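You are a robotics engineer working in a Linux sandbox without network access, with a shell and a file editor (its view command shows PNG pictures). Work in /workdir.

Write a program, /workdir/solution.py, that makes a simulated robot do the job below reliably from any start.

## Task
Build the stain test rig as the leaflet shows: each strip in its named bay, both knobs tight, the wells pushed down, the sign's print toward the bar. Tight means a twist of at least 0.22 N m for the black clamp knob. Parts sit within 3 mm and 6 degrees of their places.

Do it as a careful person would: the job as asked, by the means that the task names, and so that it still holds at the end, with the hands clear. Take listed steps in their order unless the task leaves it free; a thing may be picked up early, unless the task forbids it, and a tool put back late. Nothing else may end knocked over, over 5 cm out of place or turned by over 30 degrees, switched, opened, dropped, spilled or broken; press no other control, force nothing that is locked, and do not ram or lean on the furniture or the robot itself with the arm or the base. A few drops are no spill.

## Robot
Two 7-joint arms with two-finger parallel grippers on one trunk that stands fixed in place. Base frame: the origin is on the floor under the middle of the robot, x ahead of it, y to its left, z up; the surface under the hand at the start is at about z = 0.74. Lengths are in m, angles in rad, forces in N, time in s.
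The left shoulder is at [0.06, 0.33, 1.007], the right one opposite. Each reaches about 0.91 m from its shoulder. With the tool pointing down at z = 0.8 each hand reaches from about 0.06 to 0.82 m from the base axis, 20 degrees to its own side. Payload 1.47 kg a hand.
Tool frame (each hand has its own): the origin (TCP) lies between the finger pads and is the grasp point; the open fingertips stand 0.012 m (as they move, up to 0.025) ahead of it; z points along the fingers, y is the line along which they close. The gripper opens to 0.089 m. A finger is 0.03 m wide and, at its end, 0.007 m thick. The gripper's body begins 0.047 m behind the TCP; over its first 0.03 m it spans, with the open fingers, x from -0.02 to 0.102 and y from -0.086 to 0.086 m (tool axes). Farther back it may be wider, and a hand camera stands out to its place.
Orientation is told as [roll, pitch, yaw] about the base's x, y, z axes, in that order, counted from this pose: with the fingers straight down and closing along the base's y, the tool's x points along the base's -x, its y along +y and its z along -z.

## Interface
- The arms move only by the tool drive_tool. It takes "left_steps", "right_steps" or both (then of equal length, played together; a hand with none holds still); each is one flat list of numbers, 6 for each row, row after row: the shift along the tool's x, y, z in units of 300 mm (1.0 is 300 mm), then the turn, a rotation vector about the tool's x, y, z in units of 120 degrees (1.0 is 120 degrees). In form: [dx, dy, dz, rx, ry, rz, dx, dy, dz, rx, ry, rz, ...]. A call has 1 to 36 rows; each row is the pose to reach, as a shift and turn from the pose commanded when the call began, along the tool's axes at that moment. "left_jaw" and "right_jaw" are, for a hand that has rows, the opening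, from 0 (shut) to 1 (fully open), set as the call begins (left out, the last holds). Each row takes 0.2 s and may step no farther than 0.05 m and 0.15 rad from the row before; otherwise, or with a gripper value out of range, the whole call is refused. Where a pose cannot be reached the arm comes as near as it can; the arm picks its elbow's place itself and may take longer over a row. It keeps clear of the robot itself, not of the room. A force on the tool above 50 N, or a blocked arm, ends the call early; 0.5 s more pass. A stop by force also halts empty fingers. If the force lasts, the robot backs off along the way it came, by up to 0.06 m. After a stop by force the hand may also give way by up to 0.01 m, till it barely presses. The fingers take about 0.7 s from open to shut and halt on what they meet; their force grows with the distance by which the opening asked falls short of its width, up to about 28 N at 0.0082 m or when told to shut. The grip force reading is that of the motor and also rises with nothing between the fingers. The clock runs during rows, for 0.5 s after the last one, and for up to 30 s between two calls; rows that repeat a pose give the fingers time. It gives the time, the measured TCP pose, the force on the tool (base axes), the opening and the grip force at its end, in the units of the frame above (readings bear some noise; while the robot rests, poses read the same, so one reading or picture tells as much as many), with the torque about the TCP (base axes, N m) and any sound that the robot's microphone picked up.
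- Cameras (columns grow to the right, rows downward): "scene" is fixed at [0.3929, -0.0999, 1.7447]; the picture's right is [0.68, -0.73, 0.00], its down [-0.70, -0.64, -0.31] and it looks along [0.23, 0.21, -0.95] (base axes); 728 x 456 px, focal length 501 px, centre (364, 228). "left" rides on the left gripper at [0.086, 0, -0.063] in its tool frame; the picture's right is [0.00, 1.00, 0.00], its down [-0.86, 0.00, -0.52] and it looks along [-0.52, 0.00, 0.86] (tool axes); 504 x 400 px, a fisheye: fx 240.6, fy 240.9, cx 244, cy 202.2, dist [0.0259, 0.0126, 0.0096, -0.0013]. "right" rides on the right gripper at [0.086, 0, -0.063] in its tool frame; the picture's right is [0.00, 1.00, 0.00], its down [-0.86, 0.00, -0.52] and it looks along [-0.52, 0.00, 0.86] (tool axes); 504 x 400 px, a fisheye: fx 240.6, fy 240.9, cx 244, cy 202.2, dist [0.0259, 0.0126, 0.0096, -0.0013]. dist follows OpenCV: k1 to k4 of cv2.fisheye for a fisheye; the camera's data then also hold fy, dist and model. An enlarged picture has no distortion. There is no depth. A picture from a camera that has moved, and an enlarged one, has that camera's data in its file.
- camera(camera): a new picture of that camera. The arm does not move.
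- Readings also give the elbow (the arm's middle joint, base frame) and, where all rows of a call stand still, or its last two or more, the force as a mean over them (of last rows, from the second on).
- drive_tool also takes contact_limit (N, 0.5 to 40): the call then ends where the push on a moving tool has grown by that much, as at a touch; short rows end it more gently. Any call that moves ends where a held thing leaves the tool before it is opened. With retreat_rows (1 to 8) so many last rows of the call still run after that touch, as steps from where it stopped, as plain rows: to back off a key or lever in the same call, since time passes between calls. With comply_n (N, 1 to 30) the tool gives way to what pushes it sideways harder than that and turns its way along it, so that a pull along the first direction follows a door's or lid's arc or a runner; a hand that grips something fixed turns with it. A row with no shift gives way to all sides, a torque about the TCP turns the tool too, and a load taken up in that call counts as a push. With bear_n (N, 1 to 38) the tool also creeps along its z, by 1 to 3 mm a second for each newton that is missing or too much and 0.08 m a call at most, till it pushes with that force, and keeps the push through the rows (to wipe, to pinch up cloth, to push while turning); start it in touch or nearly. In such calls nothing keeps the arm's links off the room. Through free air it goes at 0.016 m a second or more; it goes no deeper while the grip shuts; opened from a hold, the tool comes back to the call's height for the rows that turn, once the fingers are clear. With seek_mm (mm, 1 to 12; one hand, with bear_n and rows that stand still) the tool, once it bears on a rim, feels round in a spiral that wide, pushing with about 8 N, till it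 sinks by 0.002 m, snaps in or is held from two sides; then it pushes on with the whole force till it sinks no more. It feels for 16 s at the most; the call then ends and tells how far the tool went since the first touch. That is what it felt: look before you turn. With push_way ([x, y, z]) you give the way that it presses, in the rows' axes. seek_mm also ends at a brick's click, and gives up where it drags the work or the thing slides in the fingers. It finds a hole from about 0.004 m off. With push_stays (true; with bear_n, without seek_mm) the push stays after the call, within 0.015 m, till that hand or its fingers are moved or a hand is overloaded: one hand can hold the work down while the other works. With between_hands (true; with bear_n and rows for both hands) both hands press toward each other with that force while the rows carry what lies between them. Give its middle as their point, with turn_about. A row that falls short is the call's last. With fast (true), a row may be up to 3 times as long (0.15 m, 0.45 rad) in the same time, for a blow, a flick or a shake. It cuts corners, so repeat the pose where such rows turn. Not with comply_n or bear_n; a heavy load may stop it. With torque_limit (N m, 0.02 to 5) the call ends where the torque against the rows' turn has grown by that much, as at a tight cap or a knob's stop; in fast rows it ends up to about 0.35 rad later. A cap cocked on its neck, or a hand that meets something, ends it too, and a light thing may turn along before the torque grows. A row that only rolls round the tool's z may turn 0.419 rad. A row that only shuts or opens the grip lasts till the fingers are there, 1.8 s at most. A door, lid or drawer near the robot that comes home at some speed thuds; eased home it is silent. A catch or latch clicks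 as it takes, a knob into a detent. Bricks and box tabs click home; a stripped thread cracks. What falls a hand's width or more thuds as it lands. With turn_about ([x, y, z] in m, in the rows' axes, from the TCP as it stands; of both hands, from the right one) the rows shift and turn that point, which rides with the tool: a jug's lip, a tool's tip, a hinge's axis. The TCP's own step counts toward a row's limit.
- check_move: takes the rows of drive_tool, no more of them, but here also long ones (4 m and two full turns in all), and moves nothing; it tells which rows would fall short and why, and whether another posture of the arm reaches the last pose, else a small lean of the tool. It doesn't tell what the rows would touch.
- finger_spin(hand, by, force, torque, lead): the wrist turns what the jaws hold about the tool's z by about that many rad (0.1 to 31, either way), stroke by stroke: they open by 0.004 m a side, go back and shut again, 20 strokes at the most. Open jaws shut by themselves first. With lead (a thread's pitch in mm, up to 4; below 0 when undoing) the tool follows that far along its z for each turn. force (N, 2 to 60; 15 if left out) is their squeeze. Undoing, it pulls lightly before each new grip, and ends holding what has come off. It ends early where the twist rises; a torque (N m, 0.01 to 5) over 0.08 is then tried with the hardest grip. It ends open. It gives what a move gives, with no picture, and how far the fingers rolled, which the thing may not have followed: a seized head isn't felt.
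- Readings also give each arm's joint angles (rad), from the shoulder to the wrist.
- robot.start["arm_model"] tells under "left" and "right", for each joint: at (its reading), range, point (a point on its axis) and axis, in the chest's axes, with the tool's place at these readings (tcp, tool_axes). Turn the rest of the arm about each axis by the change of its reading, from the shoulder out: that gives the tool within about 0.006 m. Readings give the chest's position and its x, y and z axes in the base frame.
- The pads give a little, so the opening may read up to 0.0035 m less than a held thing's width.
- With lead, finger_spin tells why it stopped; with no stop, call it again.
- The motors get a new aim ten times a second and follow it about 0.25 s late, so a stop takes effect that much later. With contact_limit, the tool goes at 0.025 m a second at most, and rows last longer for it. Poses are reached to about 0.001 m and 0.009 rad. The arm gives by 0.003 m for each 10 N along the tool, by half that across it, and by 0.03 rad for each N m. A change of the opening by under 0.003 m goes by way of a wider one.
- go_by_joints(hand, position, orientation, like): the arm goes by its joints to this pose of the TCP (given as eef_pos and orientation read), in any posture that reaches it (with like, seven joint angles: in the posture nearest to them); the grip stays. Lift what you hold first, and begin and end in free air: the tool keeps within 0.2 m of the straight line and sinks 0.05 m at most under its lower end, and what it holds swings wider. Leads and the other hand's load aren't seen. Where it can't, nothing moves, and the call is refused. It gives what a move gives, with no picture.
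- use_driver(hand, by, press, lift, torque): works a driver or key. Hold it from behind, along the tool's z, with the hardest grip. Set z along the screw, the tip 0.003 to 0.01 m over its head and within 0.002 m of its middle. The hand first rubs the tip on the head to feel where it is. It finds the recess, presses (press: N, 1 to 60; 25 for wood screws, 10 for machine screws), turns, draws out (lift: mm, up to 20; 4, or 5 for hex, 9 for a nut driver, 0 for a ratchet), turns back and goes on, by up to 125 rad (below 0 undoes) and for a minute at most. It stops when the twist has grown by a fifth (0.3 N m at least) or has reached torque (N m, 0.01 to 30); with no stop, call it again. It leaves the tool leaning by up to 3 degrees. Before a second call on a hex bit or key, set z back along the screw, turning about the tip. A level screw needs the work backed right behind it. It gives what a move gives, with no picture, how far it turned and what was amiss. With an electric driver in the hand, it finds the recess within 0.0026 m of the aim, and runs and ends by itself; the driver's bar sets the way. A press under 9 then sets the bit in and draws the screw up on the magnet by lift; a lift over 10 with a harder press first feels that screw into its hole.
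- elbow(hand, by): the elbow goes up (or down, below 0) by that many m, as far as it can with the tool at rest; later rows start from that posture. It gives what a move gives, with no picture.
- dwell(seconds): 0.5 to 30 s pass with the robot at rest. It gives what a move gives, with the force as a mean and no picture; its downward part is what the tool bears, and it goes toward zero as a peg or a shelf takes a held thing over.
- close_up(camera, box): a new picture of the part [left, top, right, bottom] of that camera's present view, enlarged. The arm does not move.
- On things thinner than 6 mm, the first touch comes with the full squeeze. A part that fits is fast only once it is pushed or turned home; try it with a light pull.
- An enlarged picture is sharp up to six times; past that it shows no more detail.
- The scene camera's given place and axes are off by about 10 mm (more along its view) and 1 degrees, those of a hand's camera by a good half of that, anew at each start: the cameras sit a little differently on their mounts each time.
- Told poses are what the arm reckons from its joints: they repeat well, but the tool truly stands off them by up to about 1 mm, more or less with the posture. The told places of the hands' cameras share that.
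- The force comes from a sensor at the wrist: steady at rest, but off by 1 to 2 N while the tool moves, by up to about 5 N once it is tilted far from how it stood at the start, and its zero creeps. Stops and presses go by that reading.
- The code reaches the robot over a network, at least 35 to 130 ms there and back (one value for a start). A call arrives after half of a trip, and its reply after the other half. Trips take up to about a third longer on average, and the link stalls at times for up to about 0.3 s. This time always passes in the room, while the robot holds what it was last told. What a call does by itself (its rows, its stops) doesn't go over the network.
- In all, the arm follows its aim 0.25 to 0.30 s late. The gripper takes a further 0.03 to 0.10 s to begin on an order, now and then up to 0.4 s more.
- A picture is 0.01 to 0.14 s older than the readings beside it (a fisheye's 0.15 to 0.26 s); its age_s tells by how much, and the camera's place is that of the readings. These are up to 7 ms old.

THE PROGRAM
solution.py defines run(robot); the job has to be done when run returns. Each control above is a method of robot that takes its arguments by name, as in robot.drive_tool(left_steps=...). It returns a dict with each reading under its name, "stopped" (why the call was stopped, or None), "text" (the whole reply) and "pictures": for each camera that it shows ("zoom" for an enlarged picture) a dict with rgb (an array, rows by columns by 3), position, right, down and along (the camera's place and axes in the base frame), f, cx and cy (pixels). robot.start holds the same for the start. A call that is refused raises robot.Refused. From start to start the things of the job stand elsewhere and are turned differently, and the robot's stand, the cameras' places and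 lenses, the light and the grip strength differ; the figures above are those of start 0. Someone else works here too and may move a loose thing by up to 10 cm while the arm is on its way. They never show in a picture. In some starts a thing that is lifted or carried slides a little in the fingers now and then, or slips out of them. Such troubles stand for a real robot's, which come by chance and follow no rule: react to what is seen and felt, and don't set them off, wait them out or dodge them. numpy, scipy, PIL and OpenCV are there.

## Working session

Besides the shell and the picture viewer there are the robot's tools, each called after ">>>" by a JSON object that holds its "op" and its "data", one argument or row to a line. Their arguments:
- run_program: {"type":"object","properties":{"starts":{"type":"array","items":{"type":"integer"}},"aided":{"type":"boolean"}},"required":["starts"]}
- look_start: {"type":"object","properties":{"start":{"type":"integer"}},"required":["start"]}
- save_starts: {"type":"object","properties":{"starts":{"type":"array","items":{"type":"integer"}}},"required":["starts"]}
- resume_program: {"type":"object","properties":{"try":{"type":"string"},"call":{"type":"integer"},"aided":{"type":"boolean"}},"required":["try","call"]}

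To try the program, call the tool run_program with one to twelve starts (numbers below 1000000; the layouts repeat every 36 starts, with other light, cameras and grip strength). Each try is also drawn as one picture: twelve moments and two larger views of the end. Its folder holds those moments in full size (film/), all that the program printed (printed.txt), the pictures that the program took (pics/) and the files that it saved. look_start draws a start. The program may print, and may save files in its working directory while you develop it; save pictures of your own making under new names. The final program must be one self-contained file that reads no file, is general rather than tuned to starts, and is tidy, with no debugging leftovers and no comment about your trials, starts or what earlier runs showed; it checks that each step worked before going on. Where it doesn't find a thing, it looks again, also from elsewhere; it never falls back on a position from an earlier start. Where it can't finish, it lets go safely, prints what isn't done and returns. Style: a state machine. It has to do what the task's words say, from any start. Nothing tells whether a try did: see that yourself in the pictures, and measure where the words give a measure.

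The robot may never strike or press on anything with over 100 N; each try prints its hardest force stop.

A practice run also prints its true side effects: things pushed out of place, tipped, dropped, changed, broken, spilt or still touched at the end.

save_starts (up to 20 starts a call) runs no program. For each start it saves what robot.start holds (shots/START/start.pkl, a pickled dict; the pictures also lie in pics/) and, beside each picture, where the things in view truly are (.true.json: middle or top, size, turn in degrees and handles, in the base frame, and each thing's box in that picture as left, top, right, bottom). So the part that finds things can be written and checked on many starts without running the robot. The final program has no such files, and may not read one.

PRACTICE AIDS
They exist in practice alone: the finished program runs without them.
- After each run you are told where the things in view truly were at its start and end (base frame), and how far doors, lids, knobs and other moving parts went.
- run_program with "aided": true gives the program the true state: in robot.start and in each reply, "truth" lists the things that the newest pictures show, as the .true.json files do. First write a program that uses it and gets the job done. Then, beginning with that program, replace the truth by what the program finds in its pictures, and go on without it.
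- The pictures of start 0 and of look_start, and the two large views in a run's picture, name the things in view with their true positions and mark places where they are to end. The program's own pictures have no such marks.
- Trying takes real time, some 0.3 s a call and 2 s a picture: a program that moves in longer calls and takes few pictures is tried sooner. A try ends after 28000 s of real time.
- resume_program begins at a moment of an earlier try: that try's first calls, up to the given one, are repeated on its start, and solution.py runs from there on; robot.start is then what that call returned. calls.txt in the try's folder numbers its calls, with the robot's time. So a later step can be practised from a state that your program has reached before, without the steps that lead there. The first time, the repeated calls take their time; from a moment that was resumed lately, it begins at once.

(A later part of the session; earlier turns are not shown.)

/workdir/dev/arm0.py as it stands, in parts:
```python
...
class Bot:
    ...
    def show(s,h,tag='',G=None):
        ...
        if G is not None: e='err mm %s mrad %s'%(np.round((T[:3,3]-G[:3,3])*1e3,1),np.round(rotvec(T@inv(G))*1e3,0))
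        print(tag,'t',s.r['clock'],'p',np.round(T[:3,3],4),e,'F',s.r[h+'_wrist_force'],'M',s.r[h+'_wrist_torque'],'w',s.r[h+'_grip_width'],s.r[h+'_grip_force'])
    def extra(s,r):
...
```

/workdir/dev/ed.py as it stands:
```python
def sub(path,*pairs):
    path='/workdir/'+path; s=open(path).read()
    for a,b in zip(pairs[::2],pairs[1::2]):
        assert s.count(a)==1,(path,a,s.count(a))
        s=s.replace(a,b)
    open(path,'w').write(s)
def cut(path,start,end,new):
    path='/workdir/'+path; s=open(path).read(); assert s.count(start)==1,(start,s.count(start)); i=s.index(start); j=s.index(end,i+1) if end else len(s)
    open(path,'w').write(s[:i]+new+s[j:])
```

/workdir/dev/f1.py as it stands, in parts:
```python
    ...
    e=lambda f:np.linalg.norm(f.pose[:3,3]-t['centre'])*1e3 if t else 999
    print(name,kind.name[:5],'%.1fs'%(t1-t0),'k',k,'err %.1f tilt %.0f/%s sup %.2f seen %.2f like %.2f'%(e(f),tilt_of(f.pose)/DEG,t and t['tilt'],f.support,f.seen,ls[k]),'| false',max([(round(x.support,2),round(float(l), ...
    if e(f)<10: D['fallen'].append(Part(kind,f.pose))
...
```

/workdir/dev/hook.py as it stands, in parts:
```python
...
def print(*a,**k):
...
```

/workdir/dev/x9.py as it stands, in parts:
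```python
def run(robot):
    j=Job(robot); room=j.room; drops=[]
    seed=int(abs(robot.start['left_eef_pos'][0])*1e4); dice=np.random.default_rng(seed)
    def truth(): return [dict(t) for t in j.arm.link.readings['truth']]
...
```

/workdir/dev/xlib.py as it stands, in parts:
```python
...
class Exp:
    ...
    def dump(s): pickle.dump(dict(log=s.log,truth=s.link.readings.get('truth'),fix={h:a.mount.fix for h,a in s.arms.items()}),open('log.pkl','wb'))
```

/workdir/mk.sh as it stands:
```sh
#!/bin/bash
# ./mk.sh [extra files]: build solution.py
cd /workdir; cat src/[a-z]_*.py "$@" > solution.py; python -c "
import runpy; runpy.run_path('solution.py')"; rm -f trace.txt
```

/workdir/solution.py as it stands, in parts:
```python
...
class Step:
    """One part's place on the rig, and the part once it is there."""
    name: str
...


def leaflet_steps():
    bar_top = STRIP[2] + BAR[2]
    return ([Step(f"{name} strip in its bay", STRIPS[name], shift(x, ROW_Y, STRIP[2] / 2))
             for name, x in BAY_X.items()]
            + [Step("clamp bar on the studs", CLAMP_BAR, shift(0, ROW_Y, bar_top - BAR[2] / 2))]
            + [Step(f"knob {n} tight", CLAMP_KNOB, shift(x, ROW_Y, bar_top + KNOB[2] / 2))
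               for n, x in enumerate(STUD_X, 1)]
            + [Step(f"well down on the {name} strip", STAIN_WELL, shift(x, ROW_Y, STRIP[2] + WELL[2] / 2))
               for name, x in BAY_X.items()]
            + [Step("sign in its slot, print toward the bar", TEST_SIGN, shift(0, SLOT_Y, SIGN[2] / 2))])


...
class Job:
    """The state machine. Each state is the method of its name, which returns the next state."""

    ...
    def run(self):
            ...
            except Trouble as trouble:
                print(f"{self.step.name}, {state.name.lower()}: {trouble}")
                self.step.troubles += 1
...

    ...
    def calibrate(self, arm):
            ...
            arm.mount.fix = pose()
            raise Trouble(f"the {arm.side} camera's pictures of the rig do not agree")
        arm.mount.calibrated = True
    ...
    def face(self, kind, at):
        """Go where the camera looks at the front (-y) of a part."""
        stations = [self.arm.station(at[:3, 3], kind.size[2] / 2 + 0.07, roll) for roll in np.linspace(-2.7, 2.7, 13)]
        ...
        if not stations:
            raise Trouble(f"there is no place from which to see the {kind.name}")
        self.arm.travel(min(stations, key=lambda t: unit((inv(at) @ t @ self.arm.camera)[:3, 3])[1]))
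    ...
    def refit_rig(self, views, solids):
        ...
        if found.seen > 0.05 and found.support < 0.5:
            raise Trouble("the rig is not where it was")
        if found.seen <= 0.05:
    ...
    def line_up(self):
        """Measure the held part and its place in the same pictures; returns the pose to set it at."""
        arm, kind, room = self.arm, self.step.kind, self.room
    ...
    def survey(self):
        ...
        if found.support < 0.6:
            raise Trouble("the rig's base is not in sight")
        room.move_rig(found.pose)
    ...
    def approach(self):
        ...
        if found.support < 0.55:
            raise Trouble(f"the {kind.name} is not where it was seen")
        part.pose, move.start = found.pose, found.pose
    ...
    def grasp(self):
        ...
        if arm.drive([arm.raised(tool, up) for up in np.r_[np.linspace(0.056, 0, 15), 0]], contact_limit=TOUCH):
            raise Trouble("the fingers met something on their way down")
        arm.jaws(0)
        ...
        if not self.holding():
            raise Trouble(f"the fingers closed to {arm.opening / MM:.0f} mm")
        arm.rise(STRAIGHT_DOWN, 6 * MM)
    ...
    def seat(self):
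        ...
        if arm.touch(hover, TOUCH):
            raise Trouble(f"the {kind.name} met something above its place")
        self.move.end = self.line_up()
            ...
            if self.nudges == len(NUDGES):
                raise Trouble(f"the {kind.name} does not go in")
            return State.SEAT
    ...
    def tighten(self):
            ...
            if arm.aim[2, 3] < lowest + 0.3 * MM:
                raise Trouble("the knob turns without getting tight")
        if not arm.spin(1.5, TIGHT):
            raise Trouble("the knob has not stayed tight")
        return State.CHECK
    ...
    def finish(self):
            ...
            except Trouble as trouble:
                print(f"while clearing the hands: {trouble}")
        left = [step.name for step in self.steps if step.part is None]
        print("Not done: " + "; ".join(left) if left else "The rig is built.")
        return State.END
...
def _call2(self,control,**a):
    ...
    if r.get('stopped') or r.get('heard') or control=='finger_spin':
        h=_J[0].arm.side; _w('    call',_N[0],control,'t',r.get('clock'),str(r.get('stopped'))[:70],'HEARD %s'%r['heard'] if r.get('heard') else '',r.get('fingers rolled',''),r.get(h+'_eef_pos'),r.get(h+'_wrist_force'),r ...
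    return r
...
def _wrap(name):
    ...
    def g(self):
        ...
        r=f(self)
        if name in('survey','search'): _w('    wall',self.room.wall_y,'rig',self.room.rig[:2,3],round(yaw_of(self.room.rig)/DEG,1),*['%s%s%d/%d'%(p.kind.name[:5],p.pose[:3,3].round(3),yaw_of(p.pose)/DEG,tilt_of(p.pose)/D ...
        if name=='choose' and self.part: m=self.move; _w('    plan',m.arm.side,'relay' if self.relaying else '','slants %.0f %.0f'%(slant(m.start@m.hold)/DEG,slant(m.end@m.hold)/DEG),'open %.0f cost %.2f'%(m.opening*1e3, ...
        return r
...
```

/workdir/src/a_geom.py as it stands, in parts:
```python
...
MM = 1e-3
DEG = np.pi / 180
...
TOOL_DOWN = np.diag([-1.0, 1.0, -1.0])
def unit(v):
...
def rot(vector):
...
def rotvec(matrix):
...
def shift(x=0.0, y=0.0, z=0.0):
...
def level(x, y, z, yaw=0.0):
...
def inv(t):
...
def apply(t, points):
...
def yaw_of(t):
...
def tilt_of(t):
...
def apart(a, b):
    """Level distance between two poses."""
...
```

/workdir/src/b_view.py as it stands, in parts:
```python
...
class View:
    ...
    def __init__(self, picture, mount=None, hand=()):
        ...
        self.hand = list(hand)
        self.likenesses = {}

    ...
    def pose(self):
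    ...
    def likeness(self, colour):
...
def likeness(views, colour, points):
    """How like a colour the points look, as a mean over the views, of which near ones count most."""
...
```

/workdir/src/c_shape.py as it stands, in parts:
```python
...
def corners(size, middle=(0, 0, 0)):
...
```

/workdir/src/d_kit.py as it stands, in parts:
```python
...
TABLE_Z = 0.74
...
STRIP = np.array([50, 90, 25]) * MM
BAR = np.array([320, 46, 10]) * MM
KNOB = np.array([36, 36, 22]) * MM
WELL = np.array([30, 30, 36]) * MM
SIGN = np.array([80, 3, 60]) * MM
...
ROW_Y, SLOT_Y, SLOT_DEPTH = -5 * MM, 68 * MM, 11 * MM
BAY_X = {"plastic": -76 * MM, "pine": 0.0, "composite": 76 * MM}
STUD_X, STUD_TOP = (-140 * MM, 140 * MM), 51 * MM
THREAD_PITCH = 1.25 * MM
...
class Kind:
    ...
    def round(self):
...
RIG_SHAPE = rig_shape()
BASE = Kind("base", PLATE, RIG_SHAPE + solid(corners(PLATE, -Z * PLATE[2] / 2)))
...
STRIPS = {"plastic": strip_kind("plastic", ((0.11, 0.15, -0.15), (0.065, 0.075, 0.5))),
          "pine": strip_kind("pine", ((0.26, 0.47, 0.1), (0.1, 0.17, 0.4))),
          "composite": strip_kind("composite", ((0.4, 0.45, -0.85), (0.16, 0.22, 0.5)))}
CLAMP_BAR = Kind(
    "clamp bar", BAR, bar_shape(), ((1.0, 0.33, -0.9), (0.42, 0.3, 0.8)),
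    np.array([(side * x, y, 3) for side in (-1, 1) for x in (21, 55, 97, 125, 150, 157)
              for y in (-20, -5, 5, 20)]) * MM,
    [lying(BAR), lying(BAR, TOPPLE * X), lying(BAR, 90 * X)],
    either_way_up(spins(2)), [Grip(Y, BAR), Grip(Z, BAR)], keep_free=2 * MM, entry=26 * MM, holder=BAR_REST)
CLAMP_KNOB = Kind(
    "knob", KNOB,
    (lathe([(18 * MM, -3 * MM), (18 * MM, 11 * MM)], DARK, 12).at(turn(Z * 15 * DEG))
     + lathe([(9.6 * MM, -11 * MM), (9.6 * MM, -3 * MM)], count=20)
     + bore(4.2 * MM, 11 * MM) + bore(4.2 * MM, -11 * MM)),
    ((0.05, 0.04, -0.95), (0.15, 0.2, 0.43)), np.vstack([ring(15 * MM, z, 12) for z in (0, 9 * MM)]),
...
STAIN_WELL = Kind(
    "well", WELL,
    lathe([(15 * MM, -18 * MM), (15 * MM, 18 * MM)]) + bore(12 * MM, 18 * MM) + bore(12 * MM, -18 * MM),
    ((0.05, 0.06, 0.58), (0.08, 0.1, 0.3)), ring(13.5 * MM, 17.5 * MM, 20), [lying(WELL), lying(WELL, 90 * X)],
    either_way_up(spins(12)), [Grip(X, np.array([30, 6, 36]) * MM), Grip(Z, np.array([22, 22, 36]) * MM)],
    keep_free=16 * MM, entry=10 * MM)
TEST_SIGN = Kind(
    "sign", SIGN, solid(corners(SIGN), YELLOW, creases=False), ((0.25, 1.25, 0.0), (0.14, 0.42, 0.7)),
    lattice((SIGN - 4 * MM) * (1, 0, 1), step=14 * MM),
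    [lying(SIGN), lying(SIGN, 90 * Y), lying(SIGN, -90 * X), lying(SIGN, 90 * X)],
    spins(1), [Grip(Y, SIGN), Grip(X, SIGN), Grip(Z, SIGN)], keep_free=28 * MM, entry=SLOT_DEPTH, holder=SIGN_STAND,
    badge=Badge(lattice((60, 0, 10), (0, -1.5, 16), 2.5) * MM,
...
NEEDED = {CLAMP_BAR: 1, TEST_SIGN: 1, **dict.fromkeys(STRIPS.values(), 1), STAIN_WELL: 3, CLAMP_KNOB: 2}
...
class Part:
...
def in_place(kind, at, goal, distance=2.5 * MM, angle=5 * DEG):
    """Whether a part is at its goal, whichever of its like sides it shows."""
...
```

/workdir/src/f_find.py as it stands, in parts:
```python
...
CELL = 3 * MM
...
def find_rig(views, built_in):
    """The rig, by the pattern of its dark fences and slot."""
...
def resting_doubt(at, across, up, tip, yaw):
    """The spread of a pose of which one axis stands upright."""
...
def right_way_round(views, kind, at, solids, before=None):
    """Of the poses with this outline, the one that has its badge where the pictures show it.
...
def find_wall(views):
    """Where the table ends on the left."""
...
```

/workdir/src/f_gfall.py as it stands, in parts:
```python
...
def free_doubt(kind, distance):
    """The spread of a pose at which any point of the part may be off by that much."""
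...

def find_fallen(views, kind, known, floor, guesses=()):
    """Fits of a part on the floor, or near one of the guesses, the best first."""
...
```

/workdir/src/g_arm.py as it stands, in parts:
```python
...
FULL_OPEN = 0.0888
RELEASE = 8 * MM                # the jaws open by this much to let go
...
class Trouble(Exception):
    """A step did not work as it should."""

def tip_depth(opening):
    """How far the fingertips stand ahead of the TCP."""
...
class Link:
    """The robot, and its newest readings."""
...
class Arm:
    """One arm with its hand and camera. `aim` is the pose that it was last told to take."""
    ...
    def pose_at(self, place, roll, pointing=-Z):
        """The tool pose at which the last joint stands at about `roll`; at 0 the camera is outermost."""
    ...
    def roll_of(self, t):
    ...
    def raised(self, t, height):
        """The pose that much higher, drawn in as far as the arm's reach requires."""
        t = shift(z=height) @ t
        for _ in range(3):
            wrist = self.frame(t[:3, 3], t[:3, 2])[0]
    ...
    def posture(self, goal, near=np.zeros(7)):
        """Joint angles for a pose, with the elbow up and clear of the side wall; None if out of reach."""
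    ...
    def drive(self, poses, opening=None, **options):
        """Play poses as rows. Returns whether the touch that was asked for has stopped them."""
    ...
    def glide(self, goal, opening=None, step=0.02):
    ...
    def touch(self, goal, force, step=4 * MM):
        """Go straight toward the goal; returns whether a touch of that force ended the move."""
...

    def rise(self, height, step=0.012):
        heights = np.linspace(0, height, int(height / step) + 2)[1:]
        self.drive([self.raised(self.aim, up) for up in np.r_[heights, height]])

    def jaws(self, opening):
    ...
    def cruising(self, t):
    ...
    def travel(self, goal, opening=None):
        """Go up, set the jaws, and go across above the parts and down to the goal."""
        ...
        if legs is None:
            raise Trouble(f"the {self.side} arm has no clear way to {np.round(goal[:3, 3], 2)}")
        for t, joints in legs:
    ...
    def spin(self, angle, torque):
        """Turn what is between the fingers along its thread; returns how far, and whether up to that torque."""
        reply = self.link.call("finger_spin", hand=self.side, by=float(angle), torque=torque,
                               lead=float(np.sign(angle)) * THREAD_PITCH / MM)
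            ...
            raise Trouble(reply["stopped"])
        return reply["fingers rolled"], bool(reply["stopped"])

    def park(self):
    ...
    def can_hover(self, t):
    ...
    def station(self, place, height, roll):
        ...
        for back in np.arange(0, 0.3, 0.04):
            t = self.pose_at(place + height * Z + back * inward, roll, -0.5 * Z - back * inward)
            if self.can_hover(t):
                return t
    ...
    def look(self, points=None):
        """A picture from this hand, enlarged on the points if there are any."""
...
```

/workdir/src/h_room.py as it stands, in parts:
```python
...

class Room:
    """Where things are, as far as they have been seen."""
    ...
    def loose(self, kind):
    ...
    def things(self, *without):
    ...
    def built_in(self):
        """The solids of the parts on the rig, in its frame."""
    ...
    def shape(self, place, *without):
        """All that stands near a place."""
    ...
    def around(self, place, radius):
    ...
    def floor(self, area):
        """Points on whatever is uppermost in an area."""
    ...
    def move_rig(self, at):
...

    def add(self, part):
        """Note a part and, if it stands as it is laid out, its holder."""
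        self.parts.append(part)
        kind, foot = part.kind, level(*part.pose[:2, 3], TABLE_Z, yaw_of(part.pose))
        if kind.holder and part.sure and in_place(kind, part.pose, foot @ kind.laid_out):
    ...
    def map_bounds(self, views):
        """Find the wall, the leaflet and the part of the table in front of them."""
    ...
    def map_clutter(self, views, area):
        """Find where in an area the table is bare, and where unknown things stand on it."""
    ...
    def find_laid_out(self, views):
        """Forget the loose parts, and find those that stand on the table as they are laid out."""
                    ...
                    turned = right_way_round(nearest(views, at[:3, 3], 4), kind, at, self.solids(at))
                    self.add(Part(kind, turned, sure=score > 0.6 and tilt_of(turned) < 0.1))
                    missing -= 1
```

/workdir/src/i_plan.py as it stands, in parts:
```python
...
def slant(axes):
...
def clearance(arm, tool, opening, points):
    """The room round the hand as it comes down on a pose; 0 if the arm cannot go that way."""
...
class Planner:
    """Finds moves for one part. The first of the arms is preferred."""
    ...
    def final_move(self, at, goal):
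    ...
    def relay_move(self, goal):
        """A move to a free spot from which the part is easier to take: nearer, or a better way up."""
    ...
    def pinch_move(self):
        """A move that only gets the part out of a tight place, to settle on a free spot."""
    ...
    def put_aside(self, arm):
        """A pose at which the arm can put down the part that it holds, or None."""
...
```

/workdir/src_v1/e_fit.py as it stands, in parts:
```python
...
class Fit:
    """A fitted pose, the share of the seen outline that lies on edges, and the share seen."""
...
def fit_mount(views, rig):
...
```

```bash
cd /workdir && cat > src/j_job.py <<'EOF'
# ------------------------------------------------------------------ looking

class Crew:
    """The two arms, of which one works while the other is parked, and their ways of looking at things."""

    def __init__(self, robot):
        link = Link(robot)
        self.room = Room()
        self.arms = [Arm(link, side, self.room) for side in ("left", "right")]

    @property
    def arm(self):
        return self.arms[0]

    def use(self, arm):
        self.arms.sort(key=lambda other: other is not arm)
        self.arms[1].park()

    def use_nearest(self, place):
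        self.use(min(self.arms, key=lambda arm: np.linalg.norm(place - arm.shoulder) + 0.1 * (arm is not self.arm)))

    def visit(self, stations):
        """Go to those of the stations that can be reached, and yield at each."""
        for station in stations:
            if station is not None and self.arm.can_hover(station):
                try:
                    self.arm.travel(station, FULL_OPEN)
                except NoWay:
                    continue
                yield

    def go_round(self, place, height):
        rolls = (-2.1, 0, 2.1) if self.arm.roll_of(self.arm.aim) < 0 else (2.1, 0, -2.1)
        return self.visit(self.arm.station(place, height, roll) for roll in rolls)

    def views_round(self, place, height):
        return [self.arm.look() for _ in self.go_round(place, height)]

    def close_view(self, kind, *poses):
        box = corners(np.minimum(kind.size + 0.016, 0.3))
        return self.arm.look(np.vstack([apply(at, box) for at in poses]))

    def face(self, kind, at):
        """Go where the camera looks at the front (-y) of a part."""
        stations = [self.arm.station(at[:3, 3], kind.size[2] / 2 + 0.07, roll) for roll in np.linspace(-2.7, 2.7, 13)]
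        stations = [t for t in stations if t is not None]
        for _ in self.visit(sorted(stations, key=lambda t: unit((inv(at) @ t @ self.arm.camera)[:3, 3])[1])):
            return
        raise Trouble(f"there is no place from which to see the {kind.name}")

    def sweep(self, arm, x, yaw):
        """Views of this arm's half of the table."""
        self.use(arm)
        side = np.sign(arm.shoulder[1])
        axes = rot(Z * side * yaw) @ TOOL_DOWN @ rot(Y * 10 * DEG)
        views = [arm.look() for _ in self.visit(pose((x, side * y, 1.0), axes) for y in (0.08, 0.26))]
        if side > 0 and views:
            self.room.wall_y = find_wall(views)
        last = pose((x, min(side * 0.45, self.room.wall_y - 0.24), 0.97), axes)
        return views + [arm.look() for _ in self.visit([last])]

    def calibrate(self, arm, height):
        self.use(arm)
        middle = self.room.rig[:3, 3]
        views = self.views_round(middle, height)
        views += [arm.look() for _ in self.visit([pose(0.12 * unit((arm.shoulder - middle) * (1, 1, 0))) @ arm.aim])]
        found = fit_mount(views, self.room.rig) if views else Fit(self.room.rig)
        if found.support < 0.75:
            arm.mount.fix = pose()
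            raise Trouble(f"the {arm.side} camera's pictures of the rig do not agree")
        arm.mount.calibrated = True
        self.room.move_rig(found.pose)

    def refit_rig(self, views):
        """The rig's pose as these pictures show it, if they show enough of it."""
        room, found = self.room, Fit(self.room.rig)
        for doubt in (1.5, 5):
            if found.support < 0.75:
                found = max(fit(views, RIG_SHAPE, room.rig, spread(doubt, doubt, 0.6, 0.15, 0.15, doubt / 3),
                                room.solids(room.rig, room.fixtures[BASE]), 900),
                            found, key=lambda option: option.support + 0.05 * (option is found))
        if found.seen <= 0.05:
            return room.rig
        if found.support < 0.5:
            raise Trouble("the rig is not where it was")
        room.move_rig(found.pose)
        return found.pose


# ------------------------------------------------------------------ the job

TIGHT = 0.28                    # N m that a knob must resist, with a margin over the 0.22 that is asked
FIRM = 0.36                     # N m with which it is done up
KNOB_TRAVEL = 8.4 * MM          # a knob drops over its stud until it stands this far above the bar
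TOUCH = 4.0                     # N
PUSH = 9.0                      # N
PATIENCE = 24                   # setbacks in one step before it is given up
NUDGES = np.array([(0, 0), (0, 0), (1, 0), (-1, 0), (0, 1), (0, -1), (1.8, 0.6), (-1.8, -0.6),
                   (-0.8, 1.4), (0.8, -1.4)]) * 0.8 * MM


@dataclass(eq=False)
class Step:
    """One part's place on the rig, and the part once it is there."""
    name: str
    kind: Kind
    place: np.ndarray
    part: Part = None
    setbacks: int = 0


def leaflet_steps():
    bar_top = STRIP[2] + BAR[2]
    return ([Step(f"{name} strip in its bay", STRIPS[name], shift(x, ROW_Y, STRIP[2] / 2))
             for name, x in BAY_X.items()]
            + [Step("clamp bar on the studs", CLAMP_BAR, shift(0, ROW_Y, bar_top - BAR[2] / 2))]
            + [Step(f"knob {n} tight", CLAMP_KNOB, shift(x, ROW_Y, bar_top + KNOB[2] / 2))
               for n, x in enumerate(STUD_X, 1)]
            + [Step(f"well down on the {name} strip", STAIN_WELL, shift(x, ROW_Y, STRIP[2] + WELL[2] / 2))
               for name, x in BAY_X.items()]
            + [Step("sign in its slot, print toward the bar", TEST_SIGN, shift(0, SLOT_Y, SIGN[2] / 2))])


class State(Enum):
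    SURVEY = auto()         # look over the whole table
    CHOOSE = auto()         # take the leaflet's next step and plan its move
    SEARCH = auto()         # look for a lost part, one stretch of the table at a time
    EXAMINE = auto()        # see from close by how a part lies
    APPROACH = auto()       # go over the part and see that it is still there
    GRASP = auto()
    SET_DOWN = auto()       # put the part on a free spot, for a better grip
    CARRY = auto()
    SEAT = auto()           # line the part up with its place and lower it in
    TIGHTEN = auto()
    CHECK = auto()          # see that the part sits as it should
    INSPECT = auto()        # see that all of them still do
    RECOVER = auto()        # empty the hand after a trouble
    FINISH = auto()         # clear the hands and report
    END = auto()


class Job(Crew):
    """The state machine. Each state is the method of its name, which returns the next state."""

    def __init__(self, robot):
        super().__init__(robot)
        self.steps = leaflet_steps()
        self.step = self.steps[0]
        self.part = self.move = None
        self.relaying = False
        self.nudges = 0
        self.viewpoints = itertools.cycle([(0.58, 90 * DEG, 0.15), (0.46, 60 * DEG, 0.16), (0.64, 115 * DEG, 0.14)])
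        self.last_seen = shift(0.5, 0, TABLE_Z)
        self.lookouts, self.mistaken = [], []

    def run(self):
        state = State.SURVEY
        while state is not State.END:
            try:
                state = getattr(self, state.name.lower())()
            except Trouble as trouble:
                print(f"{self.step.name}, {state.name.lower()}: {trouble}")
                self.step.setbacks += 1
                state = State.RECOVER
            if self.step.setbacks >= PATIENCE and state is not State.END:
                state = State.FINISH

    @property
    def kind(self):
        return self.step.kind

    @property
    def goal(self):
        return self.room.rig @ self.step.place

    # measuring

    def measure_hold(self, view):
        """See how the part sits in the fingers, in which it may have slid."""
        arm = self.arm
        across = np.abs(arm.load.pose[1, :3]) > 0.7
        found = Fit(None)
        for slide in (1.5, 6, 12):
            doubt = spread(*np.where(across, 0.7, min(slide, 7)), *np.where(across, slide, 0.3))
            found = max(fit([view], self.kind.shape, arm.tool @ arm.load.pose, doubt),
                        found, key=lambda option: option.support + 0.03 * (option is found))
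        if found.support < 0.4 or not self.holding():
            raise Trouble(f"the {self.kind.name} does not sit in the fingers as it did")
        self.part.pose, arm.load.pose = found.pose, inv(arm.tool) @ found.pose

    def line_up(self):
        """Measure the held part and its place in the same pictures; returns the pose to set it at."""
        views = [self.close_view(self.kind, self.arm.tool @ self.arm.load.pose, self.goal), self.arm.look()]
        self.measure_hold(views[0])
        rig = self.refit_rig(views)
        if self.kind is STAIN_WELL:
            bar = next(step for step in self.steps if step.kind is CLAMP_BAR)
            holes = fit(views, CLAMP_BAR.shape, rig @ bar.place, spread(1, 1, 0.6, 0.1, 0.1, 0.3),
                        self.room.solids(rig, bar.part), 1200)
            if holes.support > 0.6:
                rig = holes.pose @ inv(bar.place)
        goal = level(*(rig @ self.step.place)[:3, 3], yaw_of(rig))
        return min((goal @ twin for twin in self.kind.twins),
                   key=lambda end: np.linalg.norm(rotvec(inv(end) @ self.part.pose)))

    def seated(self, part, goal, views):
        """The pose at which the pictures show the part in its place, or None."""
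        kind = part.kind
        tip = min(2.5, 0.15 / kind.size.max())
        found = fit(views, kind.shape, goal, spread(1.2, 1.2, 2.5, tip, tip, 10 if kind.round else 1),
                    self.room.solids(goal, part), 500)
        return found.pose if found.support > 0.45 and in_place(kind, found.pose, goal) else None

    # handling

    def holding(self):
        if self.arm.load is None:
            return False
        width = self.move.width
        least = max(width - 0.008, 0.4 * width) if self.move.square else 0.4 * self.kind.size.min()
        return least < self.arm.opening < width + 0.008

    def let_go(self):
        self.part.pose = self.arm.tool @ self.arm.load.pose
        self.arm.load = None
        self.arm.jaws(self.arm.opening + RELEASE)

    def put_down(self, end):
        arm = self.arm
        tool = end @ inv(arm.load.pose)
        arm.travel(arm.cruising(tool))
        if not arm.touch(shift(z=STRAIGHT_DOWN) @ tool, TOUCH):
            arm.touch(shift(z=-8 * MM) @ tool, TOUCH)
        self.let_go()
        arm.rise(0.07)

    def forget(self):
        """Take the part as lost, so that it is looked for afresh."""
        self.room.parts.remove(self.part)
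        self.last_seen, self.part = self.part.pose, None
        self.lookouts, self.mistaken = self.room.lookouts(self.last_seen), []

    def done(self):
        self.part.pose, self.part.built_in = self.goal, True
        self.step.part, self.part = self.part, None
        print(f"done: {self.step.name}")

    # states

    def survey(self):
        room, (x, yaw, height) = self.room, next(self.viewpoints)
        views = [view for arm in list(self.arms) for view in self.sweep(arm, x, yaw)]
        found = find_rig(views, room.built_in())
        if found.support < 0.6:
            raise Trouble("the rig's base is not in sight")
        room.move_rig(found.pose)
        for arm in list(self.arms):
            if not arm.mount.calibrated:
                room.map_bounds(views)
                self.calibrate(arm, height)
        room.map_bounds(views)
        room.find_laid_out(views)
        room.map_clutter(views, room.table)
        self.lookouts = room.lookouts(self.last_seen)
        return State.CHOOSE

    def choose(self):
        self.part = None
        if all(step.part for step in self.steps):
            return State.INSPECT
        self.step = next(step for step in self.steps if not step.part)
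        kind, goal = self.kind, self.goal
        for self.part in sorted(self.room.loose(kind), key=lambda part: apart(part.pose, goal)):
            at = self.part.pose
            if not self.part.sure:
                return State.EXAMINE
            if kind is CLAMP_KNOB and in_place(kind, at, shift(z=KNOB_TRAVEL / 2) @ goal, 7 * MM, 12 * DEG):
                return State.TIGHTEN
            if in_place(kind, at, goal, 2 * MM, 3 * DEG):
                self.done()
                return State.CHOOSE
            planner = Planner(self.arms, self.room, self.part)
            final = planner.final_move(at, goal)
            self.move, self.relaying = final or planner.relay_move(goal) or planner.pinch_move(), not final
            if self.move:
                return State.APPROACH
        if not self.part and self.lookouts:
            return State.SEARCH
        self.step.setbacks += PATIENCE // 4
        raise Trouble(f"no grip on the {kind.name} is within reach" if self.part else f"no {kind.name} is in sight")

    def search(self):
        room, place = self.room, self.lookouts[0]
        self.use_nearest(place)
        views, area = self.views_round(place, 0.19), room.table & room.around(place, SEARCH_RADIUS)
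        if views and area.any():
            if apart(room.rig, pose(place)) < SEARCH_RADIUS:
                self.refit_rig(views)
            guesses = [at for at in (self.last_seen, self.goal) if apart(at, pose(place)) < SEARCH_RADIUS]
            for found in find_fallen(views, self.kind, room.shape(place), room.floor(area), guesses):
                if found.support > 0.5 and all(apart(found.pose, at) > 0.012 for at in self.mistaken):
                    self.part = Part(self.kind, found.pose, sure=False)
                    room.parts.append(self.part)
                    return State.EXAMINE
        self.lookouts.pop(0)
        return State.CHOOSE

    def examine(self):
        room, part, kind = self.room, self.part, self.kind
        place, solids = part.pose[:3, 3], room.solids(part.pose, part)
        self.use_nearest(place)
        views = [view for _ in self.go_round(place, 0.08 + kind.size.max() / 4)
                 for view in (self.close_view(kind, part.pose), self.arm.look())]
        found = pin_down(views[::2], kind, part.pose, solids)
        if found.support < 0.6 or not has_colour(views[1::2], kind, found.pose):
            room.parts.remove(part)
            self.mistaken.append(part.pose)
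            return State.CHOOSE
        part.pose, part.sure = found.pose, True
        room.note_holder(part)
        room.map_clutter(views[1::2], room.table & room.around(place, 0.15))
        return State.CHOOSE

    def approach(self):
        move, part, kind = self.move, self.part, self.kind
        self.use(move.arm)
        if kind is TEST_SIGN:
            self.face(kind, part.pose)
        else:
            self.arm.travel(self.arm.raised(move.start @ move.hold, 0.075), move.opening)
        views, solids = [self.close_view(kind, move.start)], self.room.solids(move.start, part)
        doubt = resting_doubt(move.start, 3, 0.6, 2 if kind is TEST_SIGN else 0.3, 0.25 / kind.size.max())
        found = fit(views, kind.shape, move.start, doubt, solids, 400)
        if found.support < 0.55:
            raise Trouble(f"the {kind.name} is not where it was seen")
        part.pose, move.start = right_way_round(views, kind, found.pose, solids), found.pose
        if not in_place(kind, part.pose, move.start):
            self.step.setbacks += 1
            return State.EXAMINE
        return State.GRASP

    def grasp(self):
        arm, move = self.arm, self.move
        tool = move.start @ move.hold
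        if self.kind is TEST_SIGN:
            arm.travel(arm.raised(tool, 0.06), move.opening)
        arm.glide(arm.raised(tool, 0.06))
        if arm.drive([arm.raised(tool, up) for up in np.r_[np.linspace(0.056, 0, 15), 0]], contact_limit=TOUCH):
            raise Trouble("the fingers met something on their way down")
        arm.jaws(0)
        held = inv(arm.tool) @ move.start
        held[1, 3] = inv(move.hold)[1, 3]
        arm.load = Part(self.kind, held)
        if not self.holding():
            raise Trouble(f"the fingers closed to {arm.opening / MM:.0f} mm")
        if arm.rise(STRAIGHT_DOWN, 5 * MM, contact_limit=2 * PUSH):
            self.let_go()
            raise Trouble(f"the {self.kind.name} is stuck")
        self.nudges = 0
        return State.SET_DOWN if self.relaying else State.CARRY

    def set_down(self):
        if self.move.square:
            self.measure_hold(self.close_view(self.kind, self.arm.tool @ self.arm.load.pose))
        self.put_down(self.move.end)
        self.step.setbacks += 1
        self.forget()
        return State.SEARCH

    def carry(self):
        self.arm.travel(self.arm.cruising(self.move.end @ self.move.hold))
        self.move.end = self.line_up()
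        return State.SEAT

    def seat(self):
        arm, kind = self.arm, self.kind
        tool = self.move.end @ inv(arm.load.pose)
        if clearance(arm, tool, arm.opening + RELEASE / 2, self.room.points(tool[:3, 3], self.part)) < MM:
            raise Trouble(f"the {kind.name} has slid so far that the hand has no room")
        hover = shift(z=kind.entry + 0.012) @ tool
        arm.glide(shift(z=max(0.0, (arm.aim - hover)[2, 3])) @ hover)
        if arm.touch(hover, TOUCH):
            raise Trouble(f"the {kind.name} met something above its place")
        self.move.end = self.line_up()
        nudge = self.room.rig[:3, :2] @ NUDGES[self.nudges]
        stop = KNOB_TRAVEL if kind is CLAMP_KNOB else 0.0
        tool = pose(nudge + stop * Z) @ self.move.end @ inv(arm.load.pose)
        arm.glide(shift(z=kind.entry - stop + 5 * MM) @ tool, step=4 * MM)
        arm.touch(shift(z=-4 * MM) @ tool, TOUCH, 2 * MM)
        if (arm.tool - tool)[2, 3] > 2.6 * MM:
            arm.rise(max(4 * MM, (hover - arm.aim)[2, 3]), 4 * MM)
            self.nudges += 1
            if self.nudges == len(NUDGES):
                raise Trouble(f"the {kind.name} does not go in")
            return State.SEAT
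        if kind in (STAIN_WELL, TEST_SIGN):
            arm.touch(shift(z=-5 * MM) @ arm.aim, PUSH, MM)
        self.let_go()
        arm.rise(0.07)
        return State.TIGHTEN if kind is CLAMP_KNOB else State.CHECK

    def tighten(self):
        place = self.goal[:3, 3] + (KNOB_TRAVEL + 2 * MM - KNOB[2] / 2 + tip_depth(KNOB[0])) * Z
        if self.arm.posture(self.arm.pose_at(place + STRAIGHT_DOWN * Z, 0)) is None:
            self.use(self.arms[1])
        arm = self.arm
        tool = arm.pose_at(place, np.clip(arm.roll_of(arm.aim), -2.5, 2.5))
        arm.travel(arm.raised(tool, STRAIGHT_DOWN), KNOB[0] + 0.016)
        if arm.touch(tool, TOUCH):
            raise Trouble("the fingers met something on their way down")
        total, tight = 0.0, False
        while not tight:
            if total * THREAD_PITCH / (2 * np.pi) > 1.5 * KNOB_TRAVEL:
                raise Trouble("the knob turns without getting tight")
            arm.glide(tool)
            rolled, tight = arm.spin(15, TIGHT)
            total += max(rolled, 3)
        arm.spin(0.5, FIRM)
        if not arm.spin(1.0, TIGHT)[1]:
            raise Trouble("the knob has not stayed tight")
        arm.rise(0.07)
        return State.CHECK

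    def check(self):
        part, kind = self.part, self.kind
        if kind is TEST_SIGN:
            self.face(kind, self.goal)
        part.pose = self.goal
        views = [self.close_view(kind, self.goal), self.arm.look()]
        at = self.seated(part, self.refit_rig(views) @ self.step.place, views[:1])
        if at is None or not in_place(kind, at, right_way_round(views[:1], kind, at, self.room.solids(at, part))):
            raise Trouble(f"the {kind.name} does not sit as it should")
        self.done()
        return State.CHOOSE

    def inspect(self):
        views = self.views_round(self.room.rig[:3, 3], 0.18)
        rig = self.refit_rig(views)
        doubtful = [step for step in self.steps if self.seated(step.part, rig @ step.place, views) is None]
        for step in doubtful:
            step.part.built_in = step.part.sure = False
            step.part, step.setbacks = None, step.setbacks + PATIENCE // 4
        clamped = any(step.kind in (CLAMP_BAR, *STRIPS.values()) for step in doubtful)
        return State.CHOOSE if doubtful and not clamped else State.FINISH

    def recover(self):
        if self.holding():
            end = Planner(self.arms, self.room, self.part).put_aside(self.arm)
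            self.put_down(self.move.start if end is None else end)
        elif self.arm.load is not None:
            self.let_go()
        if self.part is None:
            return State.SURVEY
        self.forget()
        return State.SEARCH

    def finish(self):
        for clear_up in (self.recover, self.arms[0].park, self.arms[1].park):
            try:
                clear_up()
            except Trouble as trouble:
                print(f"while clearing the hands: {trouble}")
        left = [step.name for step in self.steps if step.part is None]
        print("Not done: " + "; ".join(left) if left else "The rig is built.")
        return State.END


def run(robot):
    Job(robot).run()
EOF
python - <<'EOF'
import sys; sys.path.insert(0,'dev')
from ed import *
sub('src/g_arm.py','''def tip_depth(opening):''','''class NoWay(Trouble):
    """The arm has no clear way to a pose, and has not set out."""


def tip_depth(opening):''',
'''raise Trouble(f"the {self.side} arm has no clear''','''raise NoWay(f"the {self.side} arm has no clear''',
'''        """The pose that much higher, drawn in as far as the arm's reach requires."""
        t = shift(z=height) @ t
''','''        """The pose that much higher, at first along the pads, and drawn in as far as the reach requires."""
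        t = shift(*-t[:2, 1] * t[2, 1] * min(height, 0.025), height) @ t
''',
'''    def rise(self, height, step=0.012):
        heights = np.linspace(0, height, int(height / step) + 2)[1:]
        self.drive([self.raised(self.aim, up) for up in np.r_[heights, height]])
''','''    def rise(self, height, step=0.012, **options):
        heights = np.linspace(0, height, int(height / step) + 2)[1:]
        return self.drive([self.raised(self.aim, up) for up in np.r_[heights, height]], **options)
''',
'''            t = self.pose_at(place + height * Z + back * inward, roll, -0.5 * Z - back * inward)
''','''            t = self.cruising(self.pose_at(place + height * Z + back * inward, roll, -0.5 * Z - back * inward))
''')
sub('src/h_room.py','''class Room:''','''SEARCH_RADIUS = 0.2


class Room:''',
'''    def add(self, part):
        """Note a part and, if it stands as it is laid out, its holder."""
        self.parts.append(part)
''','''    def lookouts(self, at):
        """The place under a pose, and then places from which all the table is seen, the nearest first."""
        step = int(1.2 * SEARCH_RADIUS / CELL)
        places = self.ground[step // 2::step, step // 2::step][self.table[step // 2::step, step // 2::step]]
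        return sorted([np.r_[at[:2, 3], TABLE_Z], *places], key=lambda place: apart(pose(place), at))

    def note_holder(self, part):
        """If a part stands as it is laid out, its holder is under it."""
''',
'''                    self.add(Part(kind, turned, sure=score > 0.6 and tilt_of(turned) < 0.1))
''','''                    self.parts.append(Part(kind, turned, sure=score > 0.6 and tilt_of(turned) < 0.1))
                    self.note_holder(self.parts[-1])
''')
sub('src/f_gfall.py','''def find_fallen(''','''def pin_down(views, kind, guess, solids):
    """The best fit of a part near the guess, the right way round, in close views from several sides."""
    found = max((fit(views, kind.shape, guess, free_doubt(kind, doubt), solids, 400) for doubt in (MM, 3 * MM)),
                key=lambda option: option.support)
    turned = right_way_round(views, kind, found.pose, solids)
    return fit(views, kind.shape, turned, free_doubt(kind, MM), solids, 400)


def has_colour(views, kind, at):
    """Whether a thing looks more like this kind than like any other of its shape."""
    points = apply(at, 0.85 * kind.skin)
    rivals = [other for other in NEEDED if other.size is kind.size]
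    return max(rivals, key=lambda other: likeness(views, other.colour, points).mean()) is kind


def find_fallen(''')
EOF
grep -n "before" src/f_find.py
```

```text
75:def right_way_round(views, kind, at, solids, before=None):
78:    Where they do not tell, it is the one that is upright, or else most like the pose `before`.
81:        total = 0.002 * t[2, 2] + 0.001 * t[:3, 0] @ (at if before is None else before)[:3, 0]
```

```bash
cd /workdir && python - <<'EOF'
import sys; sys.path.insert(0,'dev')
from ed import *
sub('src/f_find.py','at, solids, before=None):','at, solids):','it is the one that is upright, or else most like the pose `before`.','it is the one that is upright, or else the given one.','(at if before is None else before)[:3, 0]','at[:3, 0]')
EOF
cat > dev/hook.py <<'EOF'

# ---- dev hook
import pickle,time,sys,copy,traceback
np.set_printoptions(precision=4,suppress=True,linewidth=220)
_LOG=open('trace.txt','w'); _VIEWS=[]; _J=[]; _STATES=[]; _N=[0]
def _w(*a): print(*a,file=_LOG,flush=True)
_print=print
def print(*a,**k):
    if k or not str(a[0]).startswith('done'): _print(*a,**k)
    if not k: _print('>>',*a,file=_LOG)
_look=Arm.look
def _look2(self,points=None):
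    v=_look(self,points); v.n=len(_VIEWS); d={k:x for k,x in v.__dict__.items() if k not in('mount','likenesses')}
    d['rgb']=cv2.imencode('.png',v.rgb)[1]; _VIEWS.append((sys._getframe(2).f_code.co_name,self.side,d,self.tool)); return v
Arm.look=_look2
_fit=fit
def fit(views,shape,guess,doubt,solids=(),count=300):
    f=_fit(views,shape,guess,doubt,solids,count); fr=sys._getframe(1)
    while fr.f_code.co_name.startswith('<'): fr=fr.f_back
    if 'self' in fr.f_locals and isinstance(fr.f_locals['self'],Job) or fr.f_code.co_name=='pin_down':
        d=inv(guess)@f.pose; n=[k.name for k in NEEDED if k.shape is shape]
        _w('    fit',fr.f_code.co_name,n[0] if n else 'rig','v',[v.n for v in views],'sup %.2f seen %.2f'%(f.support,f.seen),(d[:3,3]*1e3).round(1),(rotvec(d)/DEG).round(1))
    return f
def _P(t): return '%s%d/%d'%(t[:3,3].round(3),yaw_of(t)/DEG,tilt_of(t)/DEG)
_ff=find_fallen
def find_fallen(*a):
    r=_ff(*a); _w('    fallen',*['%.2f%s'%(f.support,_P(f.pose)) for f in r[:3]]); return r
_call=Link.call
def _call2(self,control,**a):
    r=_call(self,control,**a); _N[0]+=1
    if r.get('stopped') or r.get('heard') or control=='finger_spin':
        h=_J[0].arm.side; _w('    call',_N[0],control,'t',r.get('clock'),str(r.get('stopped'))[:70],'HEARD %s'%r['heard'] if r.get('heard') else '',r.get('fingers rolled',''),r.get(h+'_eef_pos'),r.get(h+'_wrist_force'),r.get(h+'_grip_width'))
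    return r
Link.call=_call2
def _wrap(name):
    f=getattr(Job,name)
    def g(self):
        _J[:]=[self]; t=time.process_time(); room=self.room; _w(name.upper(),'call',_N[0],'view',len(_VIEWS),self.arm.side,self.arm.tool[:3,3],self.arm.opening)
        _STATES.append((name,_N[0],len(_VIEWS),dict(wall=room.wall_y,fixtures=[(k.name,p.pose) for k,p in room.fixtures.items()],parts=[(p.kind.name,p.pose,p.built_in,p.sure) for p in room.parts],part=room.parts.index(self.part) if self.part in room.parts else None,side=self.arm.side,maps=np.packbits([room.table,room.bare,room.clutter]) if name in('choose','search') else None,last=self.last_seen,lookouts=list(self.lookouts),step=self.steps.index(self.step),truth=self.arm.link.readings.get('truth'),load=self.arm.load and self.arm.load.pose,tool=self.arm.tool)))
        r=f(self)
        if name=='survey': _w('    wall %.3f'%room.wall_y,'rig',_P(room.rig),*[p.kind.name[:5]+_P(p.pose)+'?'*(not p.sure) for p in room.parts if not p.built_in],'cpu %.0f'%(time.process_time()-t))
        if name=='examine': _w('    ->',_P(self.part.pose),'sure' if self.part.sure and self.part in room.parts else 'MISTAKEN')
        if name=='choose' and r is State.APPROACH: m=self.move; _w('    plan',m.arm.side,('relay' if m.square else 'pinch') if self.relaying else '','slants %.0f %.0f'%(slant(m.start@m.hold)/DEG,slant(m.end@m.hold)/DEG),'open %.0f cost %.2f'%(m.opening*1e3,m.cost),_P(m.start),_P(m.end),'cpu %.1f'%(time.process_time()-t))
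        return r
    setattr(Job,name,g)
for _s in State:
    if _s is not State.END: _wrap(_s.name.lower())
def _dump(j,robot): pickle.dump(dict(log=_VIEWS,states=_STATES,start={k:v for k,v in robot.start.items()},truth=None,fix={a.side:a.mount.fix for a in j.arms}),open('log.pkl','wb'))
def run(robot):
    j=Job(robot)
    try: j.run()
    finally: _dump(j,robot)
EOF
./mk.sh dev/hook.py && echo ok; df -h /workdir | tail -1; du -sh runs
```

```text
ok
/dev/vda        252G  2.6G   79G   4% /
1.1G	runs
```

>>> {"op": "run_program", "data": {
  "starts": [0,1,2]
}}

```text
start 0: the program ran to its end; ended at 1129 s after 577 calls; force stops 0; side effects: none; picture: runs/015_start0/film.png
truly, at the start (base frame, m): test rig base middle [0.563, 0.126, 0.773], turned -80.0 degrees; plastic test strip middle [0.515, 0.453, 0.752], turned -165.0 degrees; pine test strip middle [0.593, 0.494, 0.752], turned 3.0 degrees; composite test strip middle [0.807, 0.343, 0.752], turned -103.0 degrees; red clamp bar middle [0.724, 0.108, 0.757], turned -94.0 degrees; white stain well middle [0.482, -0.247, 0.758], turned 34.0 degrees; white stain well middle [0.695, -0.11, 0.758], turned -8.0 degrees; white stain well middle [0.585, -0.117, 0.758], turned 66.0 degrees; yellow test sign middle [0.687, 0.382, 0.782], turned -80.0 degrees; black clamp knob middle [0.521, -0.182, 0.751], turned -88.0 degrees; black clamp knob middle [0.667, -0.188, 0.751], turned -144.0 degrees; east letter tile middle [0.543, -0.38, 0.75], turned -170.0 degrees; pine bar rest middle [0.724, 0.108, 0.746], turned -94.0 degrees; south letter tile middle [0.633, -0.38, 0.75], turned 5.0 degrees; pine card stand middle [0.686, 0.382, 0.752], turned -80.0 degrees; orange compass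 point middle [0.551, -0.46, 0.75], turned 86.0 degrees
truly, at the end (base frame, m): test rig base middle [0.562, 0.126, 0.773], turned -80.0 degrees; plastic test strip middle [0.543, 0.199, 0.767], turned -80.0 degrees; pine test strip middle [0.558, 0.125, 0.767], turned -80.0 degrees; composite test strip middle [0.571, 0.05, 0.767], turned -80.0 degrees; red clamp bar middle [0.558, 0.125, 0.785], turned -80.0 degrees; white stain well middle [0.572, 0.05, 0.798], turned 25.0 degrees; white stain well middle [0.559, 0.126, 0.798], turned 7.0 degrees; white stain well middle [0.545, 0.199, 0.798], turned -32.0 degrees; yellow test sign middle [0.629, 0.138, 0.785], turned -80.0 degrees; black clamp knob middle [0.533, 0.263, 0.801], turned -94.0 degrees; black clamp knob middle [0.582, -0.013, 0.801], turned -157.0 degrees; cream compass point middle [0.556, -0.539, 0.75], turned -82.0 degrees; orange compass point middle [0.551, -0.46, 0.75], turned 86.0 degrees; east letter tile middle [0.543, -0.38, 0.75], turned -170.0 degrees; south letter tile middle [0.633, -0.38, 0.75], turned 5.0 degrees
composite strip in its bay, carry: stopped in row 6 (left hand): the held thing left the tool; the commanded pose is now the measured one
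well down on the plastic strip, seat: the well does not go in
The rig is built.

start 1: the program ran to its end; ended at 1061 s after 512 calls; force stops 0; side effects: none; picture: runs/015_start1/film.png
truly, at the start (base frame, m): test rig base middle [0.604, 0.043, 0.773], turned -90.0 degrees; plastic test strip middle [0.415, 0.022, 0.752], turned -162.0 degrees; pine test strip middle [0.474, 0.465, 0.752], turned -80.0 degrees; composite test strip middle [0.624, 0.318, 0.752], turned -37.0 degrees; red clamp bar middle [0.731, 0.059, 0.757], turned -90.0 degrees; white stain well middle [0.621, -0.297, 0.758], turned -7.0 degrees; white stain well middle [0.671, -0.344, 0.758], turned 10.0 degrees; white stain well middle [0.559, -0.2, 0.758], turned 130.0 degrees; yellow test sign middle [0.771, 0.306, 0.782], turned -93.0 degrees; black clamp knob middle [0.342, -0.126, 0.751], turned -51.0 degrees; black clamp knob middle [0.438, -0.083, 0.751], turned -60.0 degrees; east letter tile middle [0.543, -0.43, 0.75], turned -170.0 degrees; pine bar rest middle [0.731, 0.059, 0.746], turned -90.0 degrees; south letter tile middle [0.633, -0.43, 0.75], turned 5.0 degrees
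truly, at the end (base frame, m): test rig base middle [0.604, 0.043, 0.773], turned -90.0 degrees; plastic test strip middle [0.598, 0.12, 0.767], turned -90.0 degrees; pine test strip middle [0.598, 0.043, 0.767], turned -90.0 degrees; composite test strip middle [0.598, -0.033, 0.767], turned -90.0 degrees; red clamp bar middle [0.598, 0.044, 0.785], turned -90.0 degrees; white stain well middle [0.599, 0.044, 0.798], turned 38.0 degrees; white stain well middle [0.599, -0.031, 0.798], turned 35.0 degrees; white stain well middle [0.598, 0.121, 0.798], turned 162.0 degrees; yellow test sign middle [0.672, 0.043, 0.785], turned -90.0 degrees; black clamp knob middle [0.599, -0.097, 0.801], turned -72.0 degrees; black clamp knob middle [0.598, 0.183, 0.801], turned -74.0 degrees; east letter tile middle [0.543, -0.43, 0.75], turned -170.0 degrees; orange compass point middle [0.55, -0.51, 0.75], turned 86.0 degrees; cream compass point middle [0.556, -0.59, 0.75], turned -82.0 degrees; south letter tile middle [0.633, -0.43, 0.75], turned 5.0 degrees
clamp bar on the studs, carry: stopped in row 4 (left hand): the held thing left the tool; the commanded pose is now the measured one
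well down on the plastic strip, grasp: the fingers closed to 0 mm
The rig is built.

start 2: the program ran to its end; ended at 1080 s after 574 calls; force stops 0; side effects: none; picture: runs/015_start2/film.png
truly, at the start (base frame, m): test rig base middle [0.518, -0.085, 0.773], turned -92.0 degrees; plastic test strip middle [0.467, 0.178, 0.752], turned 139.0 degrees; pine test strip middle [0.609, 0.345, 0.752], turned -76.0 degrees; composite test strip middle [0.643, 0.173, 0.752], turned -94.0 degrees; red clamp bar middle [0.74, -0.121, 0.757], turned -85.0 degrees; white stain well middle [0.752, -0.388, 0.758], turned -113.0 degrees; white stain well middle [0.697, -0.435, 0.758], turned 95.0 degrees; white stain well middle [0.513, -0.38, 0.758], turned -48.0 degrees; yellow test sign middle [0.776, 0.183, 0.782], turned -69.0 degrees; black clamp knob middle [0.585, -0.475, 0.751], turned -138.0 degrees; black clamp knob middle [0.616, -0.311, 0.751], turned 32.0 degrees; pine bar rest middle [0.74, -0.121, 0.746], turned -85.0 degrees; leaflet middle [0.909, -0.158, 0.873], turned -87.0 degrees; east letter tile middle [0.543, -0.58, 0.75], turned -170.0 degrees; south letter tile middle [0.633, -0.58, 0.75], turned 5.0 degrees
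truly, at the end (base frame, m): test rig base middle [0.518, -0.086, 0.773], turned -92.0 degrees; plastic test strip middle [0.515, -0.01, 0.767], turned 88.0 degrees; pine test strip middle [0.513, -0.085, 0.767], turned -92.0 degrees; composite test strip middle [0.511, -0.161, 0.767], turned -92.0 degrees; red clamp bar middle [0.514, -0.085, 0.785], turned -92.0 degrees; white stain well middle [0.514, -0.085, 0.798], turned -46.0 degrees; white stain well middle [0.512, -0.161, 0.798], turned 134.0 degrees; white stain well middle [0.516, -0.01, 0.798], turned -102.0 degrees; yellow test sign middle [0.586, -0.088, 0.785], turned -92.0 degrees; black clamp knob middle [0.509, -0.225, 0.801], turned -165.0 degrees; black clamp knob middle [0.517, 0.055, 0.801], turned 45.0 degrees; east letter tile middle [0.543, -0.58, 0.75], turned -170.0 degrees; orange compass point middle [0.551, -0.66, 0.75], turned 86.0 degrees; south letter tile middle [0.633, -0.58, 0.75], turned 5.0 degrees; cream compass point middle [0.556, -0.739, 0.75], turned -82.0 degrees
plastic strip in its bay, grasp: the fingers met something on their way down
The rig is built.
```

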